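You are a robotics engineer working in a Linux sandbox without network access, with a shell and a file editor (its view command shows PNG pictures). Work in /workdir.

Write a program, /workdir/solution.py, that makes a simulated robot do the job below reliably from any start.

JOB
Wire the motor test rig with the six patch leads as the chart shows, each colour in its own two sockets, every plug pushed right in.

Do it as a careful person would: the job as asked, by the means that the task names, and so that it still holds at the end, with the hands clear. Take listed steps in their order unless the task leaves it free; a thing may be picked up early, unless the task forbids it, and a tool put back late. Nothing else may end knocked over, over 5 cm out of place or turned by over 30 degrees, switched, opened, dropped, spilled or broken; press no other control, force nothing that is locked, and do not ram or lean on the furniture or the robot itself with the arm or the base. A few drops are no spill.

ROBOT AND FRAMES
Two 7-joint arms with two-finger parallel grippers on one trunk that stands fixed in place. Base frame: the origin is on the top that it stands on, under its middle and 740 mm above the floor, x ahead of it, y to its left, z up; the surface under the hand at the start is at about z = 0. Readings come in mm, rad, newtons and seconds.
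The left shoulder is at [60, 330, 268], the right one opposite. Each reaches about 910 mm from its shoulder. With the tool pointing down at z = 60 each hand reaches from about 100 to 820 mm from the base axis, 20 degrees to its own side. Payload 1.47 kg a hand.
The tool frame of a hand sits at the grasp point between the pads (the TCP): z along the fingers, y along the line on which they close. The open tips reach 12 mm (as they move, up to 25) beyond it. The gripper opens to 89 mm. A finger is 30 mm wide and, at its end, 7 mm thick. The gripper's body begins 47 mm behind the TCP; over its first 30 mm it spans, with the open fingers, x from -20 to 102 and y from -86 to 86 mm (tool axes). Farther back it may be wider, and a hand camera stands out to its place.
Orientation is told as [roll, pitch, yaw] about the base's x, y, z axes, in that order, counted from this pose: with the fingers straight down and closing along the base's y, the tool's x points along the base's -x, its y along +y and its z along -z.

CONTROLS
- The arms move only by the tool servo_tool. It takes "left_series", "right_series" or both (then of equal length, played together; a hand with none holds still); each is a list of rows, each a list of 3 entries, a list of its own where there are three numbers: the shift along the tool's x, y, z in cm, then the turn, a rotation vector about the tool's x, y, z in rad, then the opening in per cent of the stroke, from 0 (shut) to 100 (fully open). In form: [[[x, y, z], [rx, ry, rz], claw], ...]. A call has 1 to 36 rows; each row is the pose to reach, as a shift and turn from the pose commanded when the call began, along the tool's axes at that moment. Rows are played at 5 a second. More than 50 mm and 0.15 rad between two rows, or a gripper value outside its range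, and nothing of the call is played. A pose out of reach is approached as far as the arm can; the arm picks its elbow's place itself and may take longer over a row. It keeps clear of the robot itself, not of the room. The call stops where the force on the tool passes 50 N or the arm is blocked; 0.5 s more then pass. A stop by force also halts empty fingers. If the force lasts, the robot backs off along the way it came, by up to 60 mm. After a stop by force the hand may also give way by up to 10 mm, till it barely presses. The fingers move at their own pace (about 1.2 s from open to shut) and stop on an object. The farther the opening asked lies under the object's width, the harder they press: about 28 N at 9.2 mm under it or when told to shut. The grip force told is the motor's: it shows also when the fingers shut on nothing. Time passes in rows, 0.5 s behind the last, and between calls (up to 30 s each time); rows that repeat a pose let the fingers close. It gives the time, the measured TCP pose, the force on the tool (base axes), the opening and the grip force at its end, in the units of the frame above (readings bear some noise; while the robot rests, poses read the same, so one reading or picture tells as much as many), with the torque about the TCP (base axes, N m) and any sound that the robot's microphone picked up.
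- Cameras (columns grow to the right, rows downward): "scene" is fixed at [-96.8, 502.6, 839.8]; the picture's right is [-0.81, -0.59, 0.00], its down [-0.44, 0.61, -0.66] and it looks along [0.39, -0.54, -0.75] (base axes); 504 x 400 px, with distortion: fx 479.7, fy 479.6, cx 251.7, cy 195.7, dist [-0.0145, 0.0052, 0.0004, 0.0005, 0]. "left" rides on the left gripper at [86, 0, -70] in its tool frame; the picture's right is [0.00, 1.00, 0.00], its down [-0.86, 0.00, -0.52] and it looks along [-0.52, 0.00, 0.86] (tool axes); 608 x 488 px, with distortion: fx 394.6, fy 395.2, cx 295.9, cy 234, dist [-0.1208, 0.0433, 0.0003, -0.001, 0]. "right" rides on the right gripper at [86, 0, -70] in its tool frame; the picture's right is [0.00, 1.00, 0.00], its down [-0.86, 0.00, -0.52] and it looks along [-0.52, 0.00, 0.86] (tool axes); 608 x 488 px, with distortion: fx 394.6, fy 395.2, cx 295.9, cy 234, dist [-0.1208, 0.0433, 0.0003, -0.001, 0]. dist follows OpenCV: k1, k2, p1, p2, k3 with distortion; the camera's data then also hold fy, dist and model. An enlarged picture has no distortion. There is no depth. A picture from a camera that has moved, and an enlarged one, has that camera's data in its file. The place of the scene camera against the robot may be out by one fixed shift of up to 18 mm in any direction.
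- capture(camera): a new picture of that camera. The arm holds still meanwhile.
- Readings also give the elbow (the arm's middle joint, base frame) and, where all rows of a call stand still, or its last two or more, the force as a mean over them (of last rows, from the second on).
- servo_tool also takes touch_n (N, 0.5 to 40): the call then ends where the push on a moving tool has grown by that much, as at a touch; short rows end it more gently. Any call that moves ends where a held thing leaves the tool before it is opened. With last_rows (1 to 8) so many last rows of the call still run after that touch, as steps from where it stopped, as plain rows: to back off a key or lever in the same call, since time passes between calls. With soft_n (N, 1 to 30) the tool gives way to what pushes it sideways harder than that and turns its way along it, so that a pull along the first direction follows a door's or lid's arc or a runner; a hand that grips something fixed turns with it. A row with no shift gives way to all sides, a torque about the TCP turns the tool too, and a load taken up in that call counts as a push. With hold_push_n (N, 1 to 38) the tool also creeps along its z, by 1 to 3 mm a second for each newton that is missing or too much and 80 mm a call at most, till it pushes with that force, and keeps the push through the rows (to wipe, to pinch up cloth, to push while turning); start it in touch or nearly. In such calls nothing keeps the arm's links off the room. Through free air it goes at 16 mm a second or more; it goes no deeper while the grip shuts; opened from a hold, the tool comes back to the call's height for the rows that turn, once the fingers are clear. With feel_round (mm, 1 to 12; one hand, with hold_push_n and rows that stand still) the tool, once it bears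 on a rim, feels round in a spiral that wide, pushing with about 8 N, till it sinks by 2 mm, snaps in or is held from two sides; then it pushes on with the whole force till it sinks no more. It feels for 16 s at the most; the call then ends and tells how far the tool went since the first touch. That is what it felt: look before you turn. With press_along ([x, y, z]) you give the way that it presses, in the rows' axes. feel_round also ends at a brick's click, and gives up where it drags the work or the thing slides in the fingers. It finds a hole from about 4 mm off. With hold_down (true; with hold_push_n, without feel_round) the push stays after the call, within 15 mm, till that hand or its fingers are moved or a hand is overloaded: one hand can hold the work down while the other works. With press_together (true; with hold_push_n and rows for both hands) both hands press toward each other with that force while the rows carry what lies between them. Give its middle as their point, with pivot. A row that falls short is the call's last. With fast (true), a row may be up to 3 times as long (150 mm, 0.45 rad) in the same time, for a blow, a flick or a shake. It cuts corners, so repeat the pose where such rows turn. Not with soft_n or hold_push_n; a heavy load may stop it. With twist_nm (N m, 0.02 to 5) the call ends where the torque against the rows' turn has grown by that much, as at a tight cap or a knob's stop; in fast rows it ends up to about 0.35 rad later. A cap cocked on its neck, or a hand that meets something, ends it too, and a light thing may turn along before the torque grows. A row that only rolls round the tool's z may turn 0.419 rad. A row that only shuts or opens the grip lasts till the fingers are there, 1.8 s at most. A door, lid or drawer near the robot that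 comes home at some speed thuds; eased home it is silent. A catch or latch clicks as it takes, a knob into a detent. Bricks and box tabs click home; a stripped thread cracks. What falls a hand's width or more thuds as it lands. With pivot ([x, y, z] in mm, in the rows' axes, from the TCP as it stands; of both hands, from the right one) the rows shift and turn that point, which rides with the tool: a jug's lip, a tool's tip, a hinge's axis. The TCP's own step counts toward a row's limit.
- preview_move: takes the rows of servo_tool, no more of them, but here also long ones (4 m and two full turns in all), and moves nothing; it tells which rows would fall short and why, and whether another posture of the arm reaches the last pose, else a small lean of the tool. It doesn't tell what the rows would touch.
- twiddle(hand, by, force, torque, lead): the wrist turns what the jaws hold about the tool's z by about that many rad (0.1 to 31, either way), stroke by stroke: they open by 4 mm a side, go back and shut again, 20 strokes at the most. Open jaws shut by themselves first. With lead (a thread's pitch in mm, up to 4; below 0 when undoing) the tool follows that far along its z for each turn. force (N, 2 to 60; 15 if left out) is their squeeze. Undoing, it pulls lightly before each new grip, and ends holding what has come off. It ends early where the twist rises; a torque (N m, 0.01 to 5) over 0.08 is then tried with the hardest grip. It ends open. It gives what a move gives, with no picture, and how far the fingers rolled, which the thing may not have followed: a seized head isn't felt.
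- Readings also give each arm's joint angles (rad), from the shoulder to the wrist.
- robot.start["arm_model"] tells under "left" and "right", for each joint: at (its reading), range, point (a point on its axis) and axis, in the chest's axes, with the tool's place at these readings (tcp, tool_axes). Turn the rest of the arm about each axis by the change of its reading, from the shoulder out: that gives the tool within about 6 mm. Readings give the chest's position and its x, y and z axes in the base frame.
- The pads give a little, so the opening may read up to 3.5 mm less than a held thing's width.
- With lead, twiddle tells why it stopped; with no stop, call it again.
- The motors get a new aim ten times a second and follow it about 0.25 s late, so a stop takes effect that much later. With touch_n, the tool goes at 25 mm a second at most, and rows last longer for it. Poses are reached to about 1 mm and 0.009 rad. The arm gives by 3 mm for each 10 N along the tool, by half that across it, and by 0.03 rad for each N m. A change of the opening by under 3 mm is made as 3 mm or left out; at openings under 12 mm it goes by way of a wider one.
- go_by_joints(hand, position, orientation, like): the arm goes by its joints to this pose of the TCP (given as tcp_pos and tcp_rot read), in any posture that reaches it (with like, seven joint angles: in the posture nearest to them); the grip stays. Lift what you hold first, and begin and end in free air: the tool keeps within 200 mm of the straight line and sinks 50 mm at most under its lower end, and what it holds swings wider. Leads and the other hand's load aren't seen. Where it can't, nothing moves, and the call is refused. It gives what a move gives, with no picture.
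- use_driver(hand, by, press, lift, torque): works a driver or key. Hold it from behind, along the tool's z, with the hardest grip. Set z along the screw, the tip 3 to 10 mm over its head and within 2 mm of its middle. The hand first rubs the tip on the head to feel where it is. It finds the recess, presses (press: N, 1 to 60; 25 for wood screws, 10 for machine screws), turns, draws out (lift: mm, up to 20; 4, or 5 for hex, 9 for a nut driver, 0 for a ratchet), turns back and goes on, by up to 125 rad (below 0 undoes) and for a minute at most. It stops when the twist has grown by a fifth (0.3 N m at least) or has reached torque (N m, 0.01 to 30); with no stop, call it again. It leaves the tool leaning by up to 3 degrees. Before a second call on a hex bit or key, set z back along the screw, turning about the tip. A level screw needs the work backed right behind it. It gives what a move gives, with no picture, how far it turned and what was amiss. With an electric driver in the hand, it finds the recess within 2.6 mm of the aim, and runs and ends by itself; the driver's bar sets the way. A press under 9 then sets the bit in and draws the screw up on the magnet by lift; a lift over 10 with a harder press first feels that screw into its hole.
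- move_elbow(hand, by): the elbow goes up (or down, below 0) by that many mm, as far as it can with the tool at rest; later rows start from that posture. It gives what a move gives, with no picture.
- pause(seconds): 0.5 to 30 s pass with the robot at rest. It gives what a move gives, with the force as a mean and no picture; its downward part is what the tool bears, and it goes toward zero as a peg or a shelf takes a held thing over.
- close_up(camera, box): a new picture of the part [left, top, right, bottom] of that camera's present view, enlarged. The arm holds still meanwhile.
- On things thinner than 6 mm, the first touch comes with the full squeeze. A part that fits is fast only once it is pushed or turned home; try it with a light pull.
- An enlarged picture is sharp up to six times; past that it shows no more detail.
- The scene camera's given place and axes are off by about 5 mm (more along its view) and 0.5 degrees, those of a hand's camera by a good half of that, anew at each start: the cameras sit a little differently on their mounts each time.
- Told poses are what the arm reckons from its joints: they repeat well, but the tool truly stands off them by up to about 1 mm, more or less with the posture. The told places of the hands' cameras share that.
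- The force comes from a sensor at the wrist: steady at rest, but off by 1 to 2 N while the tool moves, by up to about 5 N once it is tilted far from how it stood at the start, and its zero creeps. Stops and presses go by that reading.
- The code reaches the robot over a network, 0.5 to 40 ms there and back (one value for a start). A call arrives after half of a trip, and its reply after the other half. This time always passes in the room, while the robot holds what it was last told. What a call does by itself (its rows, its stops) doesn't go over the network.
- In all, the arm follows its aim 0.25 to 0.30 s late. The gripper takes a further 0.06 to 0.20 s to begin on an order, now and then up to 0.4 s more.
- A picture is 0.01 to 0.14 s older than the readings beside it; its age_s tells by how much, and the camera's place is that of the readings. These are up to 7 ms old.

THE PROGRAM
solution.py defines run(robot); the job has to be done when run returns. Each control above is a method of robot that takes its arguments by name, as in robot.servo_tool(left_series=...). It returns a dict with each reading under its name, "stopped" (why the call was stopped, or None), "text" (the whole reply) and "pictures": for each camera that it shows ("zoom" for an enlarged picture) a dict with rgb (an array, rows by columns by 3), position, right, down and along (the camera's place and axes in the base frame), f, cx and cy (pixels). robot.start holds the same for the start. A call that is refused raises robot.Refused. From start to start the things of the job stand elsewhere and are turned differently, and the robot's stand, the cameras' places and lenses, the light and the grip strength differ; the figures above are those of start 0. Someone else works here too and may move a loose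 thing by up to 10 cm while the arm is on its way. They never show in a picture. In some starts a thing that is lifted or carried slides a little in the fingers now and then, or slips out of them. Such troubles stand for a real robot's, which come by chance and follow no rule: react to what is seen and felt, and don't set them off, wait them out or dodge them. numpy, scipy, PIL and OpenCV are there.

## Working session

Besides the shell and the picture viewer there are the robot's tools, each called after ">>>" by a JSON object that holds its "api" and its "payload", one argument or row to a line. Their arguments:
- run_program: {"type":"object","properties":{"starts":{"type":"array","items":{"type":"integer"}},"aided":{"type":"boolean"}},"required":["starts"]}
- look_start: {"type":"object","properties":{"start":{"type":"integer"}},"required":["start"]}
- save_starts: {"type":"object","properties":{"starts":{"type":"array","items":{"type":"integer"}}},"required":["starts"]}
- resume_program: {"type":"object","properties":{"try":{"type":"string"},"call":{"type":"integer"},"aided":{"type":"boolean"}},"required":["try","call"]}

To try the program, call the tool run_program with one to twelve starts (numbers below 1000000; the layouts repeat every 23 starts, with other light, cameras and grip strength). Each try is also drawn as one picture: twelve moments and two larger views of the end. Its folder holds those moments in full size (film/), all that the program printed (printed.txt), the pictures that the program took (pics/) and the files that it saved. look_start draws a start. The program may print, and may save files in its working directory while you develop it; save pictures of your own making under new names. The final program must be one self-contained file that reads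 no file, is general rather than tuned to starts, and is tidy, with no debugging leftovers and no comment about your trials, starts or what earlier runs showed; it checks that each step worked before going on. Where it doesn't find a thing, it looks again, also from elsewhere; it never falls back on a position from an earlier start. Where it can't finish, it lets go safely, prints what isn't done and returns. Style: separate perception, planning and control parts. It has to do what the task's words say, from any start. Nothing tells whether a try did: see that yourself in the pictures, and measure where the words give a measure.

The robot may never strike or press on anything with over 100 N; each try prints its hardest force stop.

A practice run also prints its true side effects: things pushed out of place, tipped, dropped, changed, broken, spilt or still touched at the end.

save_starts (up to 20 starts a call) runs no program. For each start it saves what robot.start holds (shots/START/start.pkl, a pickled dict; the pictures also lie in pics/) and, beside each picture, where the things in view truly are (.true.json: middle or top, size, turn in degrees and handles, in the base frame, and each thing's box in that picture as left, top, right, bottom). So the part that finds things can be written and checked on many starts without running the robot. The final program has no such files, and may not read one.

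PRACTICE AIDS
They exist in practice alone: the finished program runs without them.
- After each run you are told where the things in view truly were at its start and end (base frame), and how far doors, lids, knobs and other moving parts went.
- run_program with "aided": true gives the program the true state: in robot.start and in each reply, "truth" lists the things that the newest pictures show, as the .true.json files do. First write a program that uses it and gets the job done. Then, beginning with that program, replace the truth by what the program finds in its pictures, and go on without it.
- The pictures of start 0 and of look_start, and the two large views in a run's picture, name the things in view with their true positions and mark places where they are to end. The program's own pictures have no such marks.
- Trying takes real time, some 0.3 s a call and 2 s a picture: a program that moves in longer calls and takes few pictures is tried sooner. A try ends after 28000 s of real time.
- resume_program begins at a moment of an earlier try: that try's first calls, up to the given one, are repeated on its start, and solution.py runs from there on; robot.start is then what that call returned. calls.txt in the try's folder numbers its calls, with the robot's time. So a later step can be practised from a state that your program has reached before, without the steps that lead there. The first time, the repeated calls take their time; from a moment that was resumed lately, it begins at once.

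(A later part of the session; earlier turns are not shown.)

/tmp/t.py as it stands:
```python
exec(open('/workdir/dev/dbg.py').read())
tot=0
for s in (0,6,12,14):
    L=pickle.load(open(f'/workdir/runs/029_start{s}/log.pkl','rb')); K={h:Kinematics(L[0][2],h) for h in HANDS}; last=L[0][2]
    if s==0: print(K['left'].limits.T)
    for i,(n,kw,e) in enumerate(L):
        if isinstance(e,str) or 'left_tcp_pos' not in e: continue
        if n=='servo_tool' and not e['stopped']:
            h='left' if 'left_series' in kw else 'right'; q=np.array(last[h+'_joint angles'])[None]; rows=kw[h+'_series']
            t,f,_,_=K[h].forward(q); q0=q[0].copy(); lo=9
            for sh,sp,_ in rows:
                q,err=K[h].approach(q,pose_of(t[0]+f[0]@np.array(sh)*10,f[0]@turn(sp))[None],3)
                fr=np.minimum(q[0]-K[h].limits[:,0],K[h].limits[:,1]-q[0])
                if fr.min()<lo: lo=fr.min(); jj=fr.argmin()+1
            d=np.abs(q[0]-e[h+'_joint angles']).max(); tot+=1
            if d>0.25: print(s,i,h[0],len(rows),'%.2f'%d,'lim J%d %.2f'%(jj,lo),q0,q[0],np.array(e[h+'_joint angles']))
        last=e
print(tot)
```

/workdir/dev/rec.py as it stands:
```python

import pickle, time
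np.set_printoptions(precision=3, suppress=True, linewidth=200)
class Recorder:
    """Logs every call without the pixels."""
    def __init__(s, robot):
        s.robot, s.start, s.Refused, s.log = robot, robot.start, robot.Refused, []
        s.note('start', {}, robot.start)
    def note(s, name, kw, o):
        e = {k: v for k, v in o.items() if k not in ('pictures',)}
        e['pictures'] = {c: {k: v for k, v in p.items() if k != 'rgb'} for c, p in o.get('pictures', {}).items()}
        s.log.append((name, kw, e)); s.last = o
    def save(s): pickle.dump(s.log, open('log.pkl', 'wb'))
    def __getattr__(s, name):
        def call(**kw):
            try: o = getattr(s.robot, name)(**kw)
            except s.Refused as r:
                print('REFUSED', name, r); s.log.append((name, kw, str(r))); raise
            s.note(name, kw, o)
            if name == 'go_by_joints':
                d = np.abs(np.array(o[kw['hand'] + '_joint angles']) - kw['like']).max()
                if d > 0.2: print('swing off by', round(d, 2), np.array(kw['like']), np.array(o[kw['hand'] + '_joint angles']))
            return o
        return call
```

```bash
cd /workdir; ls; ls src dev; wc -l src/*.py; cat dev/mk.sh; cat dev/main.py; cat dev/lim.py
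```

```text
__pycache__
dev
pics
runs
shots
solution.py
src
src_onehand
start0
view
dev:
base.py
cal9.pkl
dbg.py
e1.py
e10.py
e11.py
e12.py
e13.py
e14.py
e15.py
e16.py
e17.py
e18.py
e19.py
e2.py
e20.py
e3.py
e4.py
e5.py
e6.py
e7.py
e8.py
e9.py
ed.py
hung.pkl
kin.py
layouts.pkl
lim.py
main.py
mk.sh
mont.py
old_fit_held.py
rec.py
rigs.pkl
show.py
show.sh
t.py
t2.py
x.py
y.py

src:
a_head.py
a_station.py
b_view.py
c_rig.py
d_plug.py
e_leads.py
e_tangle.py
e_zhang.py
f_chart.py
g_arm.py
h_moves.py
i_grasp.py
j_carry.py
j_pair.py
k_control.py
l_cell.py
m_lookout.py
n_handwork.py
o_job.py
   133 src/a_head.py
    51 src/a_station.py
    58 src/b_view.py
   137 src/c_rig.py
   264 src/d_plug.py
   207 src/e_leads.py
    81 src/e_tangle.py
    56 src/e_zhang.py
    82 src/f_chart.py
   204 src/g_arm.py
   101 src/h_moves.py
   159 src/i_grasp.py
   196 src/j_carry.py
   182 src/j_pair.py
   133 src/k_control.py
   125 src/l_cell.py
   141 src/m_lookout.py
   210 src/n_handwork.py
   315 src/o_job.py
  2835 total
#!/bin/bash
cd /workdir; cat src/*.py dev/rec.py "$@" > solution.py; python3 -m py_compile solution.py && echo built
import traceback, sys, types, io, os
_sol=sys.modules['sol']=types.ModuleType('sol')
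for _k,_v in list(globals().items()):
    if isinstance(_v,type) and _v.__module__==Plug.__module__ and _v is not Plug: _v.__module__='sol'; setattr(_sol,_k,_v)
Plug.__module__='sol'; _sol.Plug=Plug
class _P(pickle.Pickler):
    def persistent_id(s,o): return 'robot' if isinstance(o,(Recorder,View)) else None
def _dump(name,obj):
    try:
        with open(f'{name}{len(_R[0].log)-1:04d}.pkl','wb') as f: _P(f).dump(obj)
    except Exception as e: print('dump failed',e)
_R=[None]; _n=[0]; _out=open('dbg.txt','w')
def print(*a,**k): _out.write(' '.join(map(str,a))+'\n'); _out.flush()
def debug(*a, plug=None, views=(), rig=None, dump=None):
    r=_R[0]; extra=''
    if dump is not None: _dump(a[0],dump)
    if plug is None and len(views):
        _n[0]+=1; cv2.imwrite(f'd{_n[0]:03d}_{a[0]}.jpg',cv2.resize(views[0].rgb[...,::-1],(400,320),interpolation=cv2.INTER_AREA)); extra=f'd{_n[0]:03d}'
    if plug is not None:
        _n[0]+=1; ims=[]
        for v in views:
            im=v.rgb[...,::-1].copy(); _,uv,n,l,parts=PlugFitter.outline(PlugFitter.__new__(PlugFitter),v,plug.origin[None],plug.frame[None],1.0)
            for p,w in zip(uv[0],l[0]):
                if w>0: cv2.circle(im,(int(round(p[0])),int(round(p[1]))),2,(0,255,0),-1)
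            ims.append(cv2.resize(im,(400,320),interpolation=cv2.INTER_AREA))
        cv2.imwrite(f'd{_n[0]:03d}_{a[0]}.jpg',np.hstack(ims))
        extra=f"d{_n[0]:03d} at {rig.to_local(plug.origin).round(1)} tilt {np.degrees(plug.tilt):.0f} boot {np.degrees(np.arcsin(plug.boot[2])):.0f} score {plug.score:.2f}"
    print(f"[{len(r.log)-1} {r.clock():.0f}s]",*[np.round(x,2) if isinstance(x,np.ndarray) else x for x in a],extra)
Recorder.clock=lambda s: next(e[2]['clock'] for e in s.log[::-1] if not isinstance(e[2],str) and 'clock' in e[2])
_enl=Arms.enlarged
def _e(s,*a): s.last_view=_enl(s,*a); return s.last_view
Arms.enlarged=_e
def _timed(name):
    f=globals()[name]
    def g(*a,**k):
        _dump(name,a); t=time.process_time(); o=f(*a,**k); t=time.process_time()-t
        if t>6: debug('slow',name,round(t))
        return o
    globals()[name]=g
for _k in ('plan_catch','plan_descent','plan_lift'): _timed(_k)
_st=Job.step
def _s(s): return _st(s) if _R[0].clock()<LIMIT else False
Job.step=_s
def run(robot):
    r=_R[0]=Recorder(robot); job=None; t0=time.time()
    try:
        job=Job(r); job.prepare()
        pickle.dump((job.cell.rig.place,{h:c.errors for h,c in job.arms.calibrations.items()}),open('cal2.pkl','wb'))
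        job.wire()
        for h in HANDS: job.cell.park(h)
    except BaseException: print(traceback.format_exc()[-900:])
    end=f'END {len(job.home) if job else None} checked {len(job.checked) if job else None} sim {round(r.clock())} real {round(time.time()-t0)} cpu {round(time.process_time())}'
    print(end); sys.stdout.write(end+'\n'); r.save()
LIMIT=1000
VERBOSE=False
```

```bash
cd /workdir; cat src/a_head.py src/b_view.py; cat dev/t.py
```

```text
import copy
import itertools

import cv2
import numpy as np
from scipy import ndimage
from scipy.optimize import least_squares, minimize
from scipy.spatial import cKDTree
from scipy.spatial.transform import Rotation

# ======================================================================
# Geometry helpers
# ======================================================================

HANDS = ("left", "right")
UP = np.array([0.0, 0.0, 1.0])
TOOL_DOWN = np.diag([-1.0, 1.0, -1.0])


def other_hand(hand):
    return HANDS[hand == "left"]


def unit(v):
    v = np.asarray(v, float)
    return v / (np.linalg.norm(v, axis=-1, keepdims=True) + 1e-12)


def turn(rotvec):
    return Rotation.from_rotvec(np.reshape(rotvec, (-1, 3))).as_matrix().reshape(np.shape(rotvec) + (3,))


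def turn_between(a, b):
    """Rotation vector, in the axes of frame a, that takes frame a to frame b."""
    return Rotation.from_matrix(a.swapaxes(-1, -2) @ b).as_rotvec()


def frames_of(poses):
    """Tool frames of poses; a pose is x, y, z, roll, pitch, yaw."""
    angles = np.asarray(poses, float)[..., 3:]
    return Rotation.from_euler("xyz", angles.reshape(-1, 3)).as_matrix().reshape(angles.shape + (3,)) @ TOOL_DOWN


def pose_of(position, frame):
    angles = Rotation.from_matrix((frame @ TOOL_DOWN).reshape(-1, 3, 3)).as_euler("xyz")
    return np.concatenate([position, angles.reshape(np.shape(position))], -1)


def lean_and_twist(poses):
    """How the tool is turned from upright: by a twist about the vertical, and then by a lean, a rotation vector."""
    frames = frames_of(poses)
    leans = unit(np.cross(-UP, frames[..., 2])) * np.arccos(np.clip(-frames[..., 2, 2:], -1, 1))
    return leans, heading((turn(-leans) @ frames @ TOOL_DOWN)[..., 0])


def carried(poses, points):
    """Where points that are given in the tool's axes are at each pose."""
    return np.asarray(points, float) @ frames_of(poses).swapaxes(-1, -2) + np.asarray(poses)[..., None, :3]


def motion(before, after):
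    """The turn and the shift that take what rides with the tool from one pose to another."""
    spin = frames_of(after) @ frames_of(before).T
    return spin, after[:3] - spin @ before[:3]


def moved_poses(poses, spin, shift):
    return pose_of(poses[..., :3] @ spin.T + shift, spin @ frames_of(poses))


def pose_with(point, place, angles):
    """The pose of these angles that brings a point of the tool to a place."""
    place, angles = np.broadcast_arrays(np.asarray(place, float), np.asarray(angles, float))
    return np.concatenate([place - frames_of(np.concatenate([place, angles], -1)) @ point, angles], -1)


def shifted(pose, shift):
    return pose + np.concatenate([shift, np.zeros_like(shift)], -1)


def raised(pose, height):
    return shifted(pose, np.asarray(height, float)[..., None] * UP)


def drawn_back(pose, distance):
    return shifted(pose, -np.asarray(distance, float)[..., None] * frames_of(pose)[..., 2])


def straight_route(start, goal, step, least=1):
    """At least so many evenly spaced poses after `start` up to `goal`, along a straight line and the shortest turn."""
    frame = frames_of(start)
    shift, spin = goal[:3] - start[:3], turn_between(frame, frames_of(goal))
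    count = int(np.ceil(max(np.linalg.norm(shift) / step, np.linalg.norm(spin) / 0.12, least)))
    shares = np.arange(1, count + 1)[:, None] / count
    return pose_of(start[:3] + shares * shift, frame @ turn(shares * spin))


def heading(v):
    return np.arctan2(v[..., 1], v[..., 0])


def level(angle):
    return np.stack([np.cos(angle), np.sin(angle), 0.0 * angle], -1)


def wrap(angle):
    return (angle + np.pi) % (2 * np.pi) - np.pi


def lifted(xy, z):
    xy = np.asarray(xy, float)[..., :2]
    return np.concatenate([xy, np.broadcast_to(np.asarray(z, float)[..., None], xy.shape[:-1] + (1,))], -1)


def grid(*ticks):
    """All combinations of the ticks, one to a row."""
    return np.stack(np.meshgrid(*ticks, indexing="ij"), -1).reshape(-1, len(ticks)).astype(float)


def sample(image, uv):
    """Bilinear values of an image at pixel places of any shape."""
    flat = np.asarray(uv, np.float32).reshape(-1, 2)
    width = 1024
    padded = np.zeros((-(-len(flat) // width) * width, 2), np.float32)
    padded[:len(flat)] = flat
    out = cv2.remap(image, padded.reshape(-1, width, 2), None, cv2.INTER_LINEAR, borderMode=cv2.BORDER_REPLICATE)
    return out.reshape((-1,) + image.shape[2:])[:len(flat)].reshape(np.shape(uv)[:-1] + image.shape[2:])


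def corner_distance(a, b, c):
    """Signed distance from a solid, given the signed distances from three of its faces."""
    outside = np.sqrt(np.maximum(a, 0) ** 2 + np.maximum(b, 0) ** 2 + np.maximum(c, 0) ** 2)
    return outside + np.minimum(np.maximum(np.maximum(a, b), c), 0)

# ======================================================================
# Perception: pictures
# ======================================================================

def told_place(picture):
    axes = np.column_stack([picture["right"], picture["down"], picture["along"]])
    return np.asarray(picture["position"], float), Rotation.from_matrix(axes).as_matrix()


class View:
    """A picture with its camera; `place` is the camera's position and axes where they are known better than told."""

    def __init__(self, picture, place=None):
        self.rgb = picture["rgb"]
        self.size = np.array(self.rgb.shape[1::-1])
        self.focal = np.array([picture["f"], picture.get("fy", picture["f"])])
        self.centre = np.array([picture["cx"], picture["cy"]])
        self.dist = picture.get("dist")
        self.position, self.axes = place or told_place(picture)

    def moved(self, spin, shift):
        """The view as if its camera had been moved, along with what it shows."""
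        view = copy.copy(self)
        view.position, view.axes = spin @ self.position + shift, spin @ self.axes
        return view

    def _distort(self, xy):
        if self.dist is None:
            return xy
        k1, k2, p1, p2, k3 = self.dist
        x, y = xy[..., 0], xy[..., 1]
        r2 = np.minimum(x * x + y * y, 2.0)
        gain = 1 + r2 * (k1 + r2 * (k2 + r2 * k3))
        return np.stack([x * gain + 2 * p1 * x * y + p2 * (r2 + 2 * x * x),
                         y * gain + p1 * (r2 + 2 * y * y) + 2 * p2 * x * y], -1)

    def project(self, points):
        local = (np.asarray(points, float) - self.position) @ self.axes
        return self._distort(local[..., :2] / np.maximum(local[..., 2:], 1.0)) * self.focal + self.centre

    def rays(self, uv):
        seen = (np.asarray(uv, float) - self.centre) / self.focal
        xy = seen.copy()
        for _ in range(0 if self.dist is None else 8):
            xy += seen - self._distort(xy)
        return unit(lifted(xy, 1.0) @ self.axes.T)

    def on_plane(self, uv, z):
        rays = self.rays(uv)
        return self.position + rays * ((z - self.position[2]) / rays[..., 2])[..., None]

    def contains(self, uv, margin=0.0):
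        return np.all((uv >= margin) & (uv <= self.size - 1 - margin), -1)

    def px_per_mm(self, point):
        return self.focal[0] / ((np.asarray(point) - self.position) @ self.axes[:, 2])

from dbg import *
import dbg
dbg.debug=lambda *a,**k: print('   ',*a)
H=pickle.load(open('hung.pkl','rb')); names=list(WIRING)
rng=np.random.default_rng(int(sys.argv[1])); 
for f,(o,fr,sc) in H.items():
    if sc<0.5: continue
    h=undump(f); xy=LAYOUTS[rng.integers(8)]; colour=names[rng.integers(6)]; holder='left' if colour in('red','black','white') else 'right'
    room=plain_room(xy); plug=Plug(o,fr); held=h['held']; t=time.time()
    er=Errand(room.rig,colour,WIRING[colour],{})
    pose=pose_with(held.origin,top_place(holder),[0,0,rng.uniform(-3,3)]); plug=plug.turned(*motion(h['pose'],pose))
    j,n=room.kinematics[holder].postures(pose[None],room.joints[holder]); m=room.arm_margin(holder,j)-20*np.abs(j[:,2])
    room.joints[holder]=j[m.argmax()]
    anchor=carried(pose,Hold.of_plug(held).anchor[None])[0]
    s=np.linspace(0,1,30)[:,None]; P=[plug.boot_end,plug.boot_end+30*plug.boot,plug.origin+60*UP,anchor]
    cable=(1-s)**3*P[0]+3*(1-s)**2*s*P[1]+3*(1-s)*s*s*P[2]+s**3*P[3]
    g,gc=hanging_grasps(plug,cable)
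    plan=plan_catch(room,holder,pose,er,plug,cable); t1=time.time()
    print(xy,colour,'tilt %.0f'%np.degrees(plug.tilt),'grasps',gc[[0,5,-1]],'turns',plan_turns(room,holder,pose,anchor) is not None,'catch',plan and (round(plan[1].cost,1),plan[1].line.points[0],round(np.degrees(np.arccos(plan[1].held.pin[2]))),plan[1].held.boot),'%.0fs'%(t1-t))
    if not plan: continue
    of,ca=plan; room.joints[holder]=of.postures[-1]; room.joints[ca.hand]=ca.postures[0]
    d=plan_descent(room,{holder:of.route[-1],ca.hand:ca.route[0]},{holder:held,ca.hand:ca.held},er,ca.hand)
    r=plan_release(room,holder,of.route[-1],held.carried_to(of.route[-1]).origin,ca.held.carried_to(ca.route[0]))
    print('    ',d and [round(c.cost,1) for c in d.values()],'release',r and round(r.cost,1),'%.0fs'%(time.time()-t1))
```

```bash
cd /workdir; cat src/a_station.py src/c_rig.py src/d_plug.py
```

```text
# ======================================================================
# The workstation, in the rig's own frame (origin on the table under the rig's middle)
# ======================================================================

PANEL_Z, RACK_Z, BOARD_Z = 42.0, 20.0, 10.0
SOCKETS = {
    "PULSE": (-78, 154), "0 V": (-28, 154), "+12 V": (22, 154),
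    "GROUND": (-82, 52), "SPEED": (-82, 0), "OUT B": (-82, -52), "POWER": (-32, 52), "OUT A": (-32, -52),
    "IN": (50, 52), "OUT": (50, -52), "PLUS": (-78, -154), "MINUS": (-18, -154),
}
SOCKET_POINTS = lifted(np.array(list(SOCKETS.values())), PANEL_Z)
RING_RADIUS = 7.5

# Blocks that stand on the table: x from, x to, y from, y to, height.
MODULES = [(-111, 111, 105, 203, PANEL_Z), (-111, -5, -79, 79, PANEL_Z),
           (14, 111, -79, 79, PANEL_Z), (-111, 111, -203, -105, PANEL_Z)]
RACKS = [(-124, 124, 242, 366, RACK_Z), (-124, 124, -366, -242, RACK_Z)]
BOARD = (-120, 120, -213, 213, BOARD_Z)
MOTOR = (53, 89, -188, -118, 78)
TRAY = (-135, 145, 400, 600, 26)
NEIGHBOURS = [(-150, 160, 600, 1500, 90), (160, 420, 380, 1500, 270)]
SURFACES = np.array(MODULES + RACKS + [BOARD, MOTOR], float)
BLOCKS = np.array(MODULES + RACKS + [BOARD, MOTOR, TRAY] + NEIGHBOURS, float)
SIDE_WALL_Y, BACK_WALL_X = -520.0, 410.0
TABLE_EDGE_X = -20.0  # in the base frame


def within(block, xy, margin=0.0):
    return ((xy[..., 0] > block[0] - margin) & (xy[..., 0] < block[1] + margin)
            & (xy[..., 1] > block[2] - margin) & (xy[..., 1] < block[3] + margin))


class Rig:
    """Where the rig stands in the base frame."""

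    def __init__(self, x, y, yaw):
        self.place = np.array([x, y, yaw], float)
        self.origin, self.axes = np.array([x, y, 0.0]), turn(yaw * UP)
        self.sockets = dict(zip(SOCKETS, self.to_base(SOCKET_POINTS)))

    def to_base(self, points):
        return np.asarray(points, float) @ self.axes.T + self.origin

    def to_local(self, points):
        return (np.asarray(points, float) - self.origin) @ self.axes

    def height(self, points, margin=0.0):
        """Height of the highest surface within `margin` of each point."""
        local = self.to_local(lifted(points, 0.0))
        return np.max([within(block, local, margin) * block[4] for block in SURFACES], 0)

# ======================================================================
# Perception: the rig's place, and what the arms and their cameras are off by
# ======================================================================

def plan_view(view, low, high, z, px_per_mm):
    """The picture redrawn on a level plane (rows along x, columns along y), and where it shows anything."""
    xs, ys = (np.arange(low[i], high[i], 1 / px_per_mm) for i in range(2))
    points = lifted(np.stack(np.meshgrid(xs, ys, indexing="ij"), -1), z)
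    uv = view.project(points)
    ahead = unit(points - view.position) @ view.axes[:, 2] > 0.6
    return sample(view.rgb, uv), view.contains(uv, 1) & ahead


def sigmoid(x):
    return 1 / (1 + np.exp(-np.clip(x, -30, 30)))


def locate_rig(views):
    """The rig's rough place, from the pattern of bench, wood and panels; and its lead over any other place."""
    low, high, scale = np.array([-100.0, -1000.0]), np.array([800.0, 900.0]), 0.25
    evidence = {z: 0.0 for z in (0.0, RACK_Z, PANEL_Z)}
    for view in views:
        log = np.log(view.rgb.reshape(-1, 3) + 8.0)
        brightest = log[log.sum(1) >= np.percentile(log.sum(1), 92)]
        neutral = np.median(brightest[:, 2] - brightest[:, 0])
        for z in evidence:
            rgb, shown = plan_view(view, low, high, z, scale)
            log = np.log(rgb + 8.0)
            blueness = log[..., 2] - log[..., 0] - neutral
            bench, wood = sigmoid((blueness - 0.25) / 0.05), sigmoid((-blueness - 0.42) / 0.05)
            evidence[z] = evidence[z] + np.dstack([bench, wood]) * shown[..., None]

    cells = np.stack(np.meshgrid(np.arange(-180, 181, 1 / scale), np.arange(-420, 421, 1 / scale), indexing="ij"), -1)
    results = []
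    for yaw in np.radians(np.arange(-12, 13, 3)):
        local = cells @ turn(yaw * UP)[:2, :2]
        panels, racks = (np.any([within(b, local) for b in blocks], 0) for blocks in (MODULES, RACKS))
        bench = ~(racks | within(BOARD, local)) & (local[..., 0] < 160) & (np.abs(local[..., 1]) < 400)
        weights = {0.0: bench[..., None] * [0.5, -0.5], RACK_Z: racks[..., None] * [-1.0, 1.0],
                   PANEL_Z: panels[..., None] * [-1.0, -0.5]}
        total = sum(cv2.filter2D(evidence[z].astype(np.float32)[..., k], -1, weights[z][..., k].astype(np.float32),
                                 borderType=cv2.BORDER_CONSTANT) for z in evidence for k in range(2))
        results.append((yaw, total))
    yaw, total = max(results, key=lambda r: r[1].max())
    peak = np.array(np.unravel_index(total.argmax(), total.shape))
    far = np.linalg.norm(np.moveaxis(np.indices(total.shape), 0, -1) - peak, axis=-1) > 60 * scale
    return Rig(*(low + peak / scale), yaw), total.max() / max(total[far].max(), 1.0)


def ring_kernel(inner, outer, px_per_mm):
    half = int(np.ceil(outer * px_per_mm)) + 1
    radius = np.hypot(*np.mgrid[-half:half + 1, -half:half + 1])
    kernel = np.clip(outer * px_per_mm - radius + 0.5, 0, 1) * np.clip(radius - inner * px_per_mm + 0.5, 0, 1)
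    return (kernel / kernel.sum()).astype(np.float32)


def ring_likeness(rgb, px_per_mm):
    """How well each place of a plan view matches a socket: a dark ring on the panel, with a dark hole."""
    log = np.log(rgb.mean(-1).astype(np.float32) + 20)
    panel, ring = (ring_kernel(*radii, px_per_mm) for radii in ((8.0, 9.5), (6.2, 7.4)))
    sectors = []
    for angle in np.arange(6) * np.pi / 3:
        means = []
        for kernel in (panel, ring):
            half = len(kernel) // 2
            rows, columns = np.mgrid[-half:half + 1, -half:half + 1]
            part = kernel * np.maximum(np.cos(np.arctan2(columns, rows) - angle), 0) ** 4
            means.append(cv2.filter2D(log, -1, (part / part.sum()).astype(np.float32)))
        sectors.append(means[0] - means[1])
    metal, hole = (cv2.filter2D(log, -1, ring_kernel(*radii, px_per_mm)) for radii in ((3.2, 5.2), (-1, 2.0)))
    return np.min(sectors, 0) + 0.3 * np.clip(metal - hole, -0.5, 0.5)


def sight_sockets(view, rig):
    """The pixel places of the empty sockets that the view shows, by socket number."""
    scale, search = 2.0, 30
    low = rig.origin[:2] - [150, 230]
    rgb, shown = plan_view(view, low, low + [300, 460], PANEL_Z, scale)
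    likeness = ring_likeness(rgb, scale) * ndimage.binary_erosion(shown, iterations=int(10 * scale))
    spread = cv2.GaussianBlur(cv2.dilate(np.clip(likeness, 0, 0.3), np.ones((7, 7), np.uint8)), (0, 0), 2)
    reach = int(search * scale)

    def pattern(yaw):
        places = Rig(*rig.place[:2], rig.place[2] + yaw).to_base(SOCKET_POINTS)[:, :2]
        cells = np.round((places - low) * scale).astype(int)
        total = sum(spread[r - reach:r + reach + 1, c - reach:c + reach + 1] for r, c in cells)
        return total.max(), cells + np.unravel_index(total.argmax(), total.shape) - reach

    _, cells = max((pattern(yaw) for yaw in np.radians(np.arange(-5, 6))), key=lambda p: p[0])
    sightings = {}
    for number, cell in enumerate(cells):
        window = likeness[cell[0] - 8:cell[0] + 9, cell[1] - 8:cell[1] + 9]
        if window.shape == (17, 17) and window.max() > 0.2:
            peak = ndimage.center_of_mass(np.maximum(window - 0.6 * window.max(), 0))
            sightings[number] = view.project(lifted(low + (cell - 8 + peak) / scale, PANEL_Z))
    return sightings


class Calibration:
    """What an arm's readings are off by: its camera's shift and turn on the mount, and its joints' offsets."""

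    SPREAD = np.array([3.0] * 3 + [0.004] * 3 + [0.003] * 7)

    def __init__(self, kinematics, errors=np.zeros(13)):
        self.kinematics, self.errors = kinematics, errors

    def _true(self, position, axes, joints):
        tcp, tool, _, _ = self.kinematics.forward(np.array([joints, joints + self.errors[6:]]))
        twist = tool[1] @ tool[0].T
        return tcp[1] + twist @ (position - tcp[0]), twist @ axes

    def pose(self, told, joints):
        return pose_of(*self._true(told[:3], frames_of(told), joints))

    def view(self, picture, joints):
        position, axes = self._true(*told_place(picture), joints)
        return View(picture, (position + axes @ self.errors[:3], axes @ turn(self.errors[3:6])))


def calibrate(looks, rig, kinematics):
    """The rig's place, both arms' calibrations and the misfit in pixels, from (hand, joints, picture, sightings)."""
    spread = np.tile(Calibration.SPREAD, 2)

    def unpack(values):
        errors = values[3:].reshape(2, -1)
        return Rig(*values[:3]), {hand: Calibration(kinematics[hand], e) for hand, e in zip(HANDS, errors)}

    def misfit(values):
        trial, calibrations = unpack(values)
        sockets = trial.to_base(SOCKET_POINTS)
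        gaps = [calibrations[hand].view(picture, joints).project(sockets[list(seen)]) - list(seen.values())
                for hand, joints, picture, seen in looks]
        return np.r_[np.concatenate(gaps).ravel() / 0.35, values[3:] / spread]

    fit = least_squares(misfit, np.r_[rig.place, 0 * spread], loss="soft_l1", x_scale=np.r_[3, 3, 0.01, spread])
    return *unpack(fit.x), 0.35 * float(np.percentile(np.abs(fit.fun[:-len(spread)]), 80))

# ======================================================================
# Perception: the pose of a plug, from its outline
# ======================================================================
# A plug's frame sits where the boot meets the axis: x along the boot, z along the pin.

BODY_RADIUS, BODY_TOP, BODY_FOOT, FACE_RADIUS = 6.0, -15.0, 9.0, 5.2
BODY_MIDDLE = (BODY_TOP + BODY_FOOT) / 2
PIN_RADIUS, PIN_TIP = 1.85, 25.0
BOOT_END = 16.0
CABLE_RADIUS = 1.6
BODY, HEAD, FOOT, BOOT, PIN, DOT, FACE = range(7)
WIDE_REACHES, FINE_REACHES = (2.5, 2.5, 2.0, 2.0, 1.6, 1.6), (1.2, 0.9, 0.7, 0.5, 0.5)


class Plug:
    def __init__(self, origin, frame, score=0.0, evidence=0.0, slides=None):
        self.origin, self.frame, self.score, self.evidence = np.asarray(origin, float), frame, score, evidence
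        self.slides = slides
        self.boot, self.pin = frame[:, 0], frame[:, 2]
        self.tip = self.origin + PIN_TIP * self.pin
        self.boot_end = self.origin + BOOT_END * self.boot
        self.top = self.origin + BODY_TOP * self.pin
        self.middle = self.origin + BODY_MIDDLE * self.pin
        self.tilt = float(np.arccos(np.clip(-self.pin[2], -1, 1)))

    def moved(self, shift):
        return Plug(self.origin + shift, self.frame, self.score, self.evidence, self.slides)

    def turned(self, spin, shift):
        return Plug(spin @ self.origin + shift, spin @ self.frame, self.score)

    def seen_from(self, pose):
        """The plug in the axes of the tool at a pose."""
        frame = frames_of(pose)
        return Plug((self.origin - pose[:3]) @ frame, frame.T @ self.frame, self.score)

    def carried_to(self, pose):
        """A plug that is given in the tool's axes, with the tool at a pose."""
        return Plug(carried(pose, self.origin[None])[0], frames_of(pose) @ self.frame, self.score)

    def skin(self):
        """Points on the rims of the body and at the pin's tip."""
        rim = BODY_RADIUS * level(np.arange(24) * np.pi / 12)
        points = np.vstack([rim + (BODY_TOP + 0.7) * UP, rim + (BODY_FOOT - 0.7) * UP, rim / 4 + (PIN_TIP - 1) * UP])
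        return points @ self.frame.T + self.origin


def seated_plug(socket, boot):
    """A plug that is right home in a socket, with its boot at about this heading."""
    boot = level(boot)
    return Plug(socket + BODY_FOOT * UP, np.c_[boot, np.cross(-UP, boot), -UP])


def _passes_cylinder(points, rays, axis, radius, low, high):
    """Whether the lines through the points cut a finite cylinder round a frame axis."""
    across = [i for i in range(3) if i != axis]
    p, d = points[..., across], rays[..., across]
    dd = (d * d).sum(-1) + 1e-9
    middle = -(p * d).sum(-1) / dd
    room = middle ** 2 - ((p * p).sum(-1) - radius ** 2) / dd
    centre = points[..., axis] + middle * rays[..., axis]
    reach = np.sqrt(np.maximum(room, 0)) * np.abs(rays[..., axis])
    return (room > 0) & (centre + reach > low) & (centre - reach < high)


def plug_outline(eyes, step):
    """Outline points, their outward normals, lengths and parts, for camera places in the plug's frame."""
    eyes = eyes[:, None, :]
    pieces = []

    def sides(part, axis, low, high, radii):
        along = np.linspace(low, high, max(2, int((high - low) / step) + 1))
        direction = np.eye(3)[axis]
        spine = along[:, None] * direction
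        normal = np.cross(direction, unit(spine - eyes))
        length = np.linalg.norm(normal, axis=-1) * (high - low) / len(along)
        radius = np.linspace(*radii, len(along))[:, None]
        for sign in (1, -1):
            pieces.append((spine + sign * radius * unit(normal), sign * unit(normal), length, part))

    def rim(part, z, outward, radius, bevel):
        angles = np.linspace(0, 2 * np.pi, max(8, int(2 * np.pi * radius / step)), endpoint=False)
        radial = np.stack([np.cos(angles), np.sin(angles), 0 * angles], -1)
        spine = (radius - bevel) * radial + (z - outward * bevel) * UP
        sight = unit(spine - eyes)
        normal = np.cross(np.cross(UP, radial), sight)
        length = np.linalg.norm(normal, axis=-1) * 2 * np.pi * radius / len(angles)
        normal = unit(normal) * np.sign((normal * (radial + 1e-3 * outward * UP)).sum(-1))[..., None]
        facing = sight[..., 2] * outward < -0.25
        outer = normal[..., 2] * outward > 0
        shown = {DOT: facing, FACE: facing & ~(outer & (np.abs(normal[..., 2]) > 0.05))}.get(part, outer)
        pieces.append((spine + 0.85 * bevel * normal, normal, length * shown, part))

    sides(BODY, 2, BODY_TOP + 1.5, BODY_FOOT - 1.5, (BODY_RADIUS, BODY_RADIUS))
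    rim(HEAD, BODY_TOP, -1, BODY_RADIUS, 1.0)
    rim(FOOT, BODY_FOOT, 1, BODY_RADIUS, 1.0)
    sides(BOOT, 0, 7.0, BOOT_END - 0.5, (3.1, 2.35))
    sides(PIN, 2, BODY_FOOT + 1.0, PIN_TIP - 2.5, (PIN_RADIUS, PIN_RADIUS))
    rim(PIN, PIN_TIP, 1, 1.6, 1.0)
    rim(DOT, BODY_TOP, -1, 2.0, 0.0)
    rim(FACE, BODY_TOP, -1, FACE_RADIUS, 0.0)

    points, normals, lengths = (np.concatenate([p[i] for p in pieces], 1) for i in range(3))
    parts = np.concatenate([np.full(p[0].shape[1], p[3]) for p in pieces])
    rays = unit(points - eyes)
    on_body = _passes_cylinder(points, rays, 2, BODY_RADIUS, BODY_TOP, BODY_FOOT)
    on_boot = _passes_cylinder(points, rays, 0, 3.2, 4.0, BOOT_END)
    on_head = _passes_cylinder(points, rays, 2, BODY_RADIUS + 0.35, BODY_TOP + 1, BODY_TOP + 2)
    from_above = rays[..., 2] > 0
    hidden = np.select([parts <= HEAD, parts == FOOT, parts == BOOT, parts == PIN],
                       [on_boot, on_boot | (on_head & from_above), on_body, on_body & from_above], False)
    return points, normals, lengths * ~hidden, parts


def edge_channels(rgb):
    """Log brightness and two log colour ratios: steps in them don't depend on the light."""
    log = np.log(rgb.astype(np.float32) + 12.0)
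    r, g, b = log[..., 0], log[..., 1], log[..., 2]
    return np.dstack([(r + g + b) / 3, 2.0 * (r - g), 1.5 * ((r + g) / 2 - b)])


class PlugFitter:
    """Lays the plug's outline over one or more views; `possible` tells for each where the plug's colour may be."""

    DIRECTIONS = 8
    INSIDE = np.vstack([grid([-2.5, 2.5], [-2.5, 2.5], [-11, -3, 5]), grid([9, 12, 15], [0], [0])])

    def __init__(self, views, possible, near):
        self.views, self.possible = views, possible
        self.scales = [v.px_per_mm(near) for v in views]
        self.channels = [cv2.GaussianBlur(edge_channels(v.rgb), (0, 0), max(0.7, 0.08 * s))
                         for v, s in zip(views, self.scales)]
        self._edge_maps = {}

    def edge_map(self, i, slack):
        """Edge strength for each direction, spread over `slack` mm, and the map's scale."""
        if (i, slack) not in self._edge_maps:
            shrink = min(1.0, 4.0 / self.scales[i])
            small = cv2.resize(self.channels[i], None, fx=shrink, fy=shrink, interpolation=cv2.INTER_AREA)
            du, dv = cv2.Scharr(small, -1, 1, 0) / 16, cv2.Scharr(small, -1, 0, 1) / 16
            uu, vv, uv = (du * du).sum(-1), (dv * dv).sum(-1), (du * dv).sum(-1)
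            angle = 0.5 * np.arctan2(2 * uv, uu - vv)
            strength = np.sqrt(uu + vv)
            strength = strength ** 2 / (strength ** 2 + 0.12 ** 2)
            radius = slack * self.scales[i] * shrink
            disc = cv2.getStructuringElement(cv2.MORPH_ELLIPSE, (2 * int(radius * 0.7) + 1,) * 2)
            maps = [cv2.GaussianBlur(cv2.dilate((strength * np.cos(angle - a) ** 12).astype(np.float32), disc),
                                     (0, 0), 0.5 * radius)
                    for a in np.arange(self.DIRECTIONS) * np.pi / self.DIRECTIONS]
            self._edge_maps[i, slack] = np.array(maps), shrink
        return self._edge_maps[i, slack]

    def outline(self, view, origins, frames, step):
        eyes = np.einsum("nji,nj->ni", frames, view.position - origins)
        points, normals, lengths, parts = plug_outline(eyes, step)
        points = points @ frames.transpose(0, 2, 1) + origins[:, None]
        uv = view.project(points)
        outward = view.project(points + 0.1 * normals @ frames.transpose(0, 2, 1)) - uv
        return points, uv, unit(outward), lengths * self.telling(points, parts), parts

    def telling(self, points, parts):
        """Which of the outline's points are to be relied on."""
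        return parts != FACE

    def colour_share(self, origins, frames):
        """How much of the body and boot has the plug's colour, for many poses."""
        points = self.INSIDE @ frames.transpose(0, 2, 1) + origins[:, None]
        return np.mean([sample(image, view.project(points)).mean(1) for view, image in zip(self.views, self.possible)], 0)

    def rough_scores(self, origins, frames, slack):
        """Mean edge strength along the outline for many poses."""
        total = np.zeros(len(origins))
        for i, view in enumerate(self.views):
            maps, shrink = self.edge_map(i, slack)
            for a in range(0, len(origins), 2000):
                _, uv, normal, lengths, _ = self.outline(view, origins[a:a + 2000], frames[a:a + 2000], 3.5)
                k = np.round(np.arctan2(normal[..., 1], normal[..., 0]) * self.DIRECTIONS / np.pi).astype(int)
                u = np.clip((uv[..., 0] + 0.5) * shrink, 0, maps.shape[2] - 1).astype(int)
                v = np.clip((uv[..., 1] + 0.5) * shrink, 0, maps.shape[1] - 1).astype(int)
                found = maps[k % self.DIRECTIONS, v, u] * view.contains(uv)
                total[a:a + 2000] += (found * lengths).sum(1) / (lengths.sum(1) + 20)
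        return total / len(self.views)

    def nearest_edges(self, i, uv, normal, reach):
        """For each outline point, the offset in mm of the best edge across it, and its strength."""
        offsets = np.linspace(-reach, reach, 25)
        scale = self.scales[i]
        places = uv[:, None] + offsets[:, None] * scale * normal[:, None]
        half = max(1.0, 0.15 * scale) * normal[:, None]
        step = np.linalg.norm(sample(self.channels[i], places + half) - sample(self.channels[i], places - half), axis=-1)
        merit = np.sqrt(step) * (1 - 0.35 * (offsets / reach) ** 2)
        merit[:, 1:-1] *= (step[:, 1:-1] >= step[:, :-2]) & (step[:, 1:-1] >= step[:, 2:])
        best = merit[:, 1:-1].argmax(1) + 1
        rows = np.arange(len(uv))
        strength = step[rows, best] * (merit[rows, best] > 0)
        return offsets[best], strength ** 2 / (strength ** 2 + 0.07 ** 2)

    def refine(self, origin, frame, prior=None, reaches=WIDE_REACHES + FINE_REACHES):
        """Gauss-Newton steps toward the edges; each view may slide a little. `prior` maps a pose to extra residuals."""
        count = len(self.views)
        slides = np.zeros((count, 2))
        for reach in reaches:
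            rows, gaps = [0.8 * np.eye(6 + 2 * count)[6:]], [-0.8 * slides.ravel()]
            for i, view in enumerate(self.views):
                points, uv, normal, lengths = (a[0] for a in self.outline(view, origin[None], frame[None], 1.0)[:4])
                offset, strength = self.nearest_edges(i, uv + slides[i] * self.scales[i], normal, reach)
                root = np.sqrt(lengths * strength * view.contains(uv, 2) / (1 + (offset / (0.45 * reach)) ** 2))
                shift = np.stack([((view.project(points + 0.1 * e) - uv) * normal).sum(-1) for e in np.eye(3)], -1)
                shift /= 0.1 * self.scales[i]
                rates = [shift, np.cross(points - origin, shift) / 15, np.kron(np.eye(count)[i], normal)]
                rows.append(np.hstack(rates) * root[:, None])
                gaps.append(offset * root)
            if prior is not None:
                now = prior(origin, frame)
                moved = [prior(origin + e[:3], turn(e[3:6] / 15) @ frame) for e in 0.1 * np.eye(6 + 2 * count)]
                rows.append((np.array(moved) - now).T / 0.1)
                gaps.append(-now)
            jacobian, gap = np.vstack(rows), np.concatenate(gaps)
            change = np.linalg.solve(jacobian.T @ jacobian + 0.03 * np.eye(6 + 2 * count), jacobian.T @ gap)
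            origin, frame = origin + change[:3], turn(change[3:6] / 15) @ frame
            slides += change[6:].reshape(-1, 2)
        return self.judged(origin[None], frame[None], slides)[0]

    def judged(self, origins, frames, slides):
        """Plugs with the share of their outline that lies on edges as score, and with all that speaks for them."""
        matched, whole, boot = np.zeros((3, len(origins)))
        for i, view in enumerate(self.views):
            _, uv, normal, lengths, parts = self.outline(view, origins, frames, 1.0)
            uv += slides[i] * self.scales[i]
            tolerance = max(0.35, 1.0 / self.scales[i])
            offset, strength = self.nearest_edges(i, uv.reshape(-1, 2), normal.reshape(-1, 2), 3 * tolerance)
            good = (strength * np.exp(-0.5 * (offset / tolerance) ** 2)).reshape(lengths.shape) * view.contains(uv, 2)
            matched += (good * lengths).sum(1)
            whole += lengths.sum(1)
            inward = sample(self.possible[i], uv - 0.9 * self.scales[i] * normal)
            boot += ((inward - 0.6) * lengths * (parts == BOOT)).sum(1)
        matched *= 0.4 + 0.6 * self.colour_share(origins, frames)
        evidence = (matched - 0.42 * whole + boot - 1.5 * (slides ** 2).sum()) / len(self.views)
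        return [Plug(*values, slides) for values in zip(origins, frames, matched / (whole + 10 * len(slides)), evidence)]

    def best_twin(self, plug, prior=None):
        """The best of the poses that share the plug's body: spun about its axis, or end over end."""
        spins = plug.frame @ turn(np.arange(24)[:, None] * np.pi / 12 * UP)
        for frames in (spins, spins * [1, -1, -1]):
            twins = self.judged(plug.middle - BODY_MIDDLE * frames[:, :, 2], frames, plug.slides)
            twin = max(twins, key=lambda p: p.evidence)
            plug = max(plug, self.refine(twin.origin, twin.frame, prior), key=lambda p: p.evidence)
        return plug

    def best_of(self, origins, frames, slack, tries, prior=None):
        """Refines the best few, mutually different, of many poses and returns the winner."""
        shares = self.colour_share(origins, frames)
        kept = np.argsort(-shares)[:3000]
        origins, frames = origins[kept], frames[kept]
        scores = self.rough_scores(origins, frames, slack) * (0.4 + 0.6 * shares[kept])
        marks = np.hstack([origins + PIN_TIP * frames[:, :, 2], origins + BOOT_END * frames[:, :, 0]])
        plugs = []
        for _ in range(tries):
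            k = scores.argmax()
            plugs.append(self.refine(origins[k], frames[k], prior=prior))
            scores[np.linalg.norm(marks - marks[k], axis=1) < 7.0] = -1
        return max(plugs, key=lambda p: p.evidence)
```

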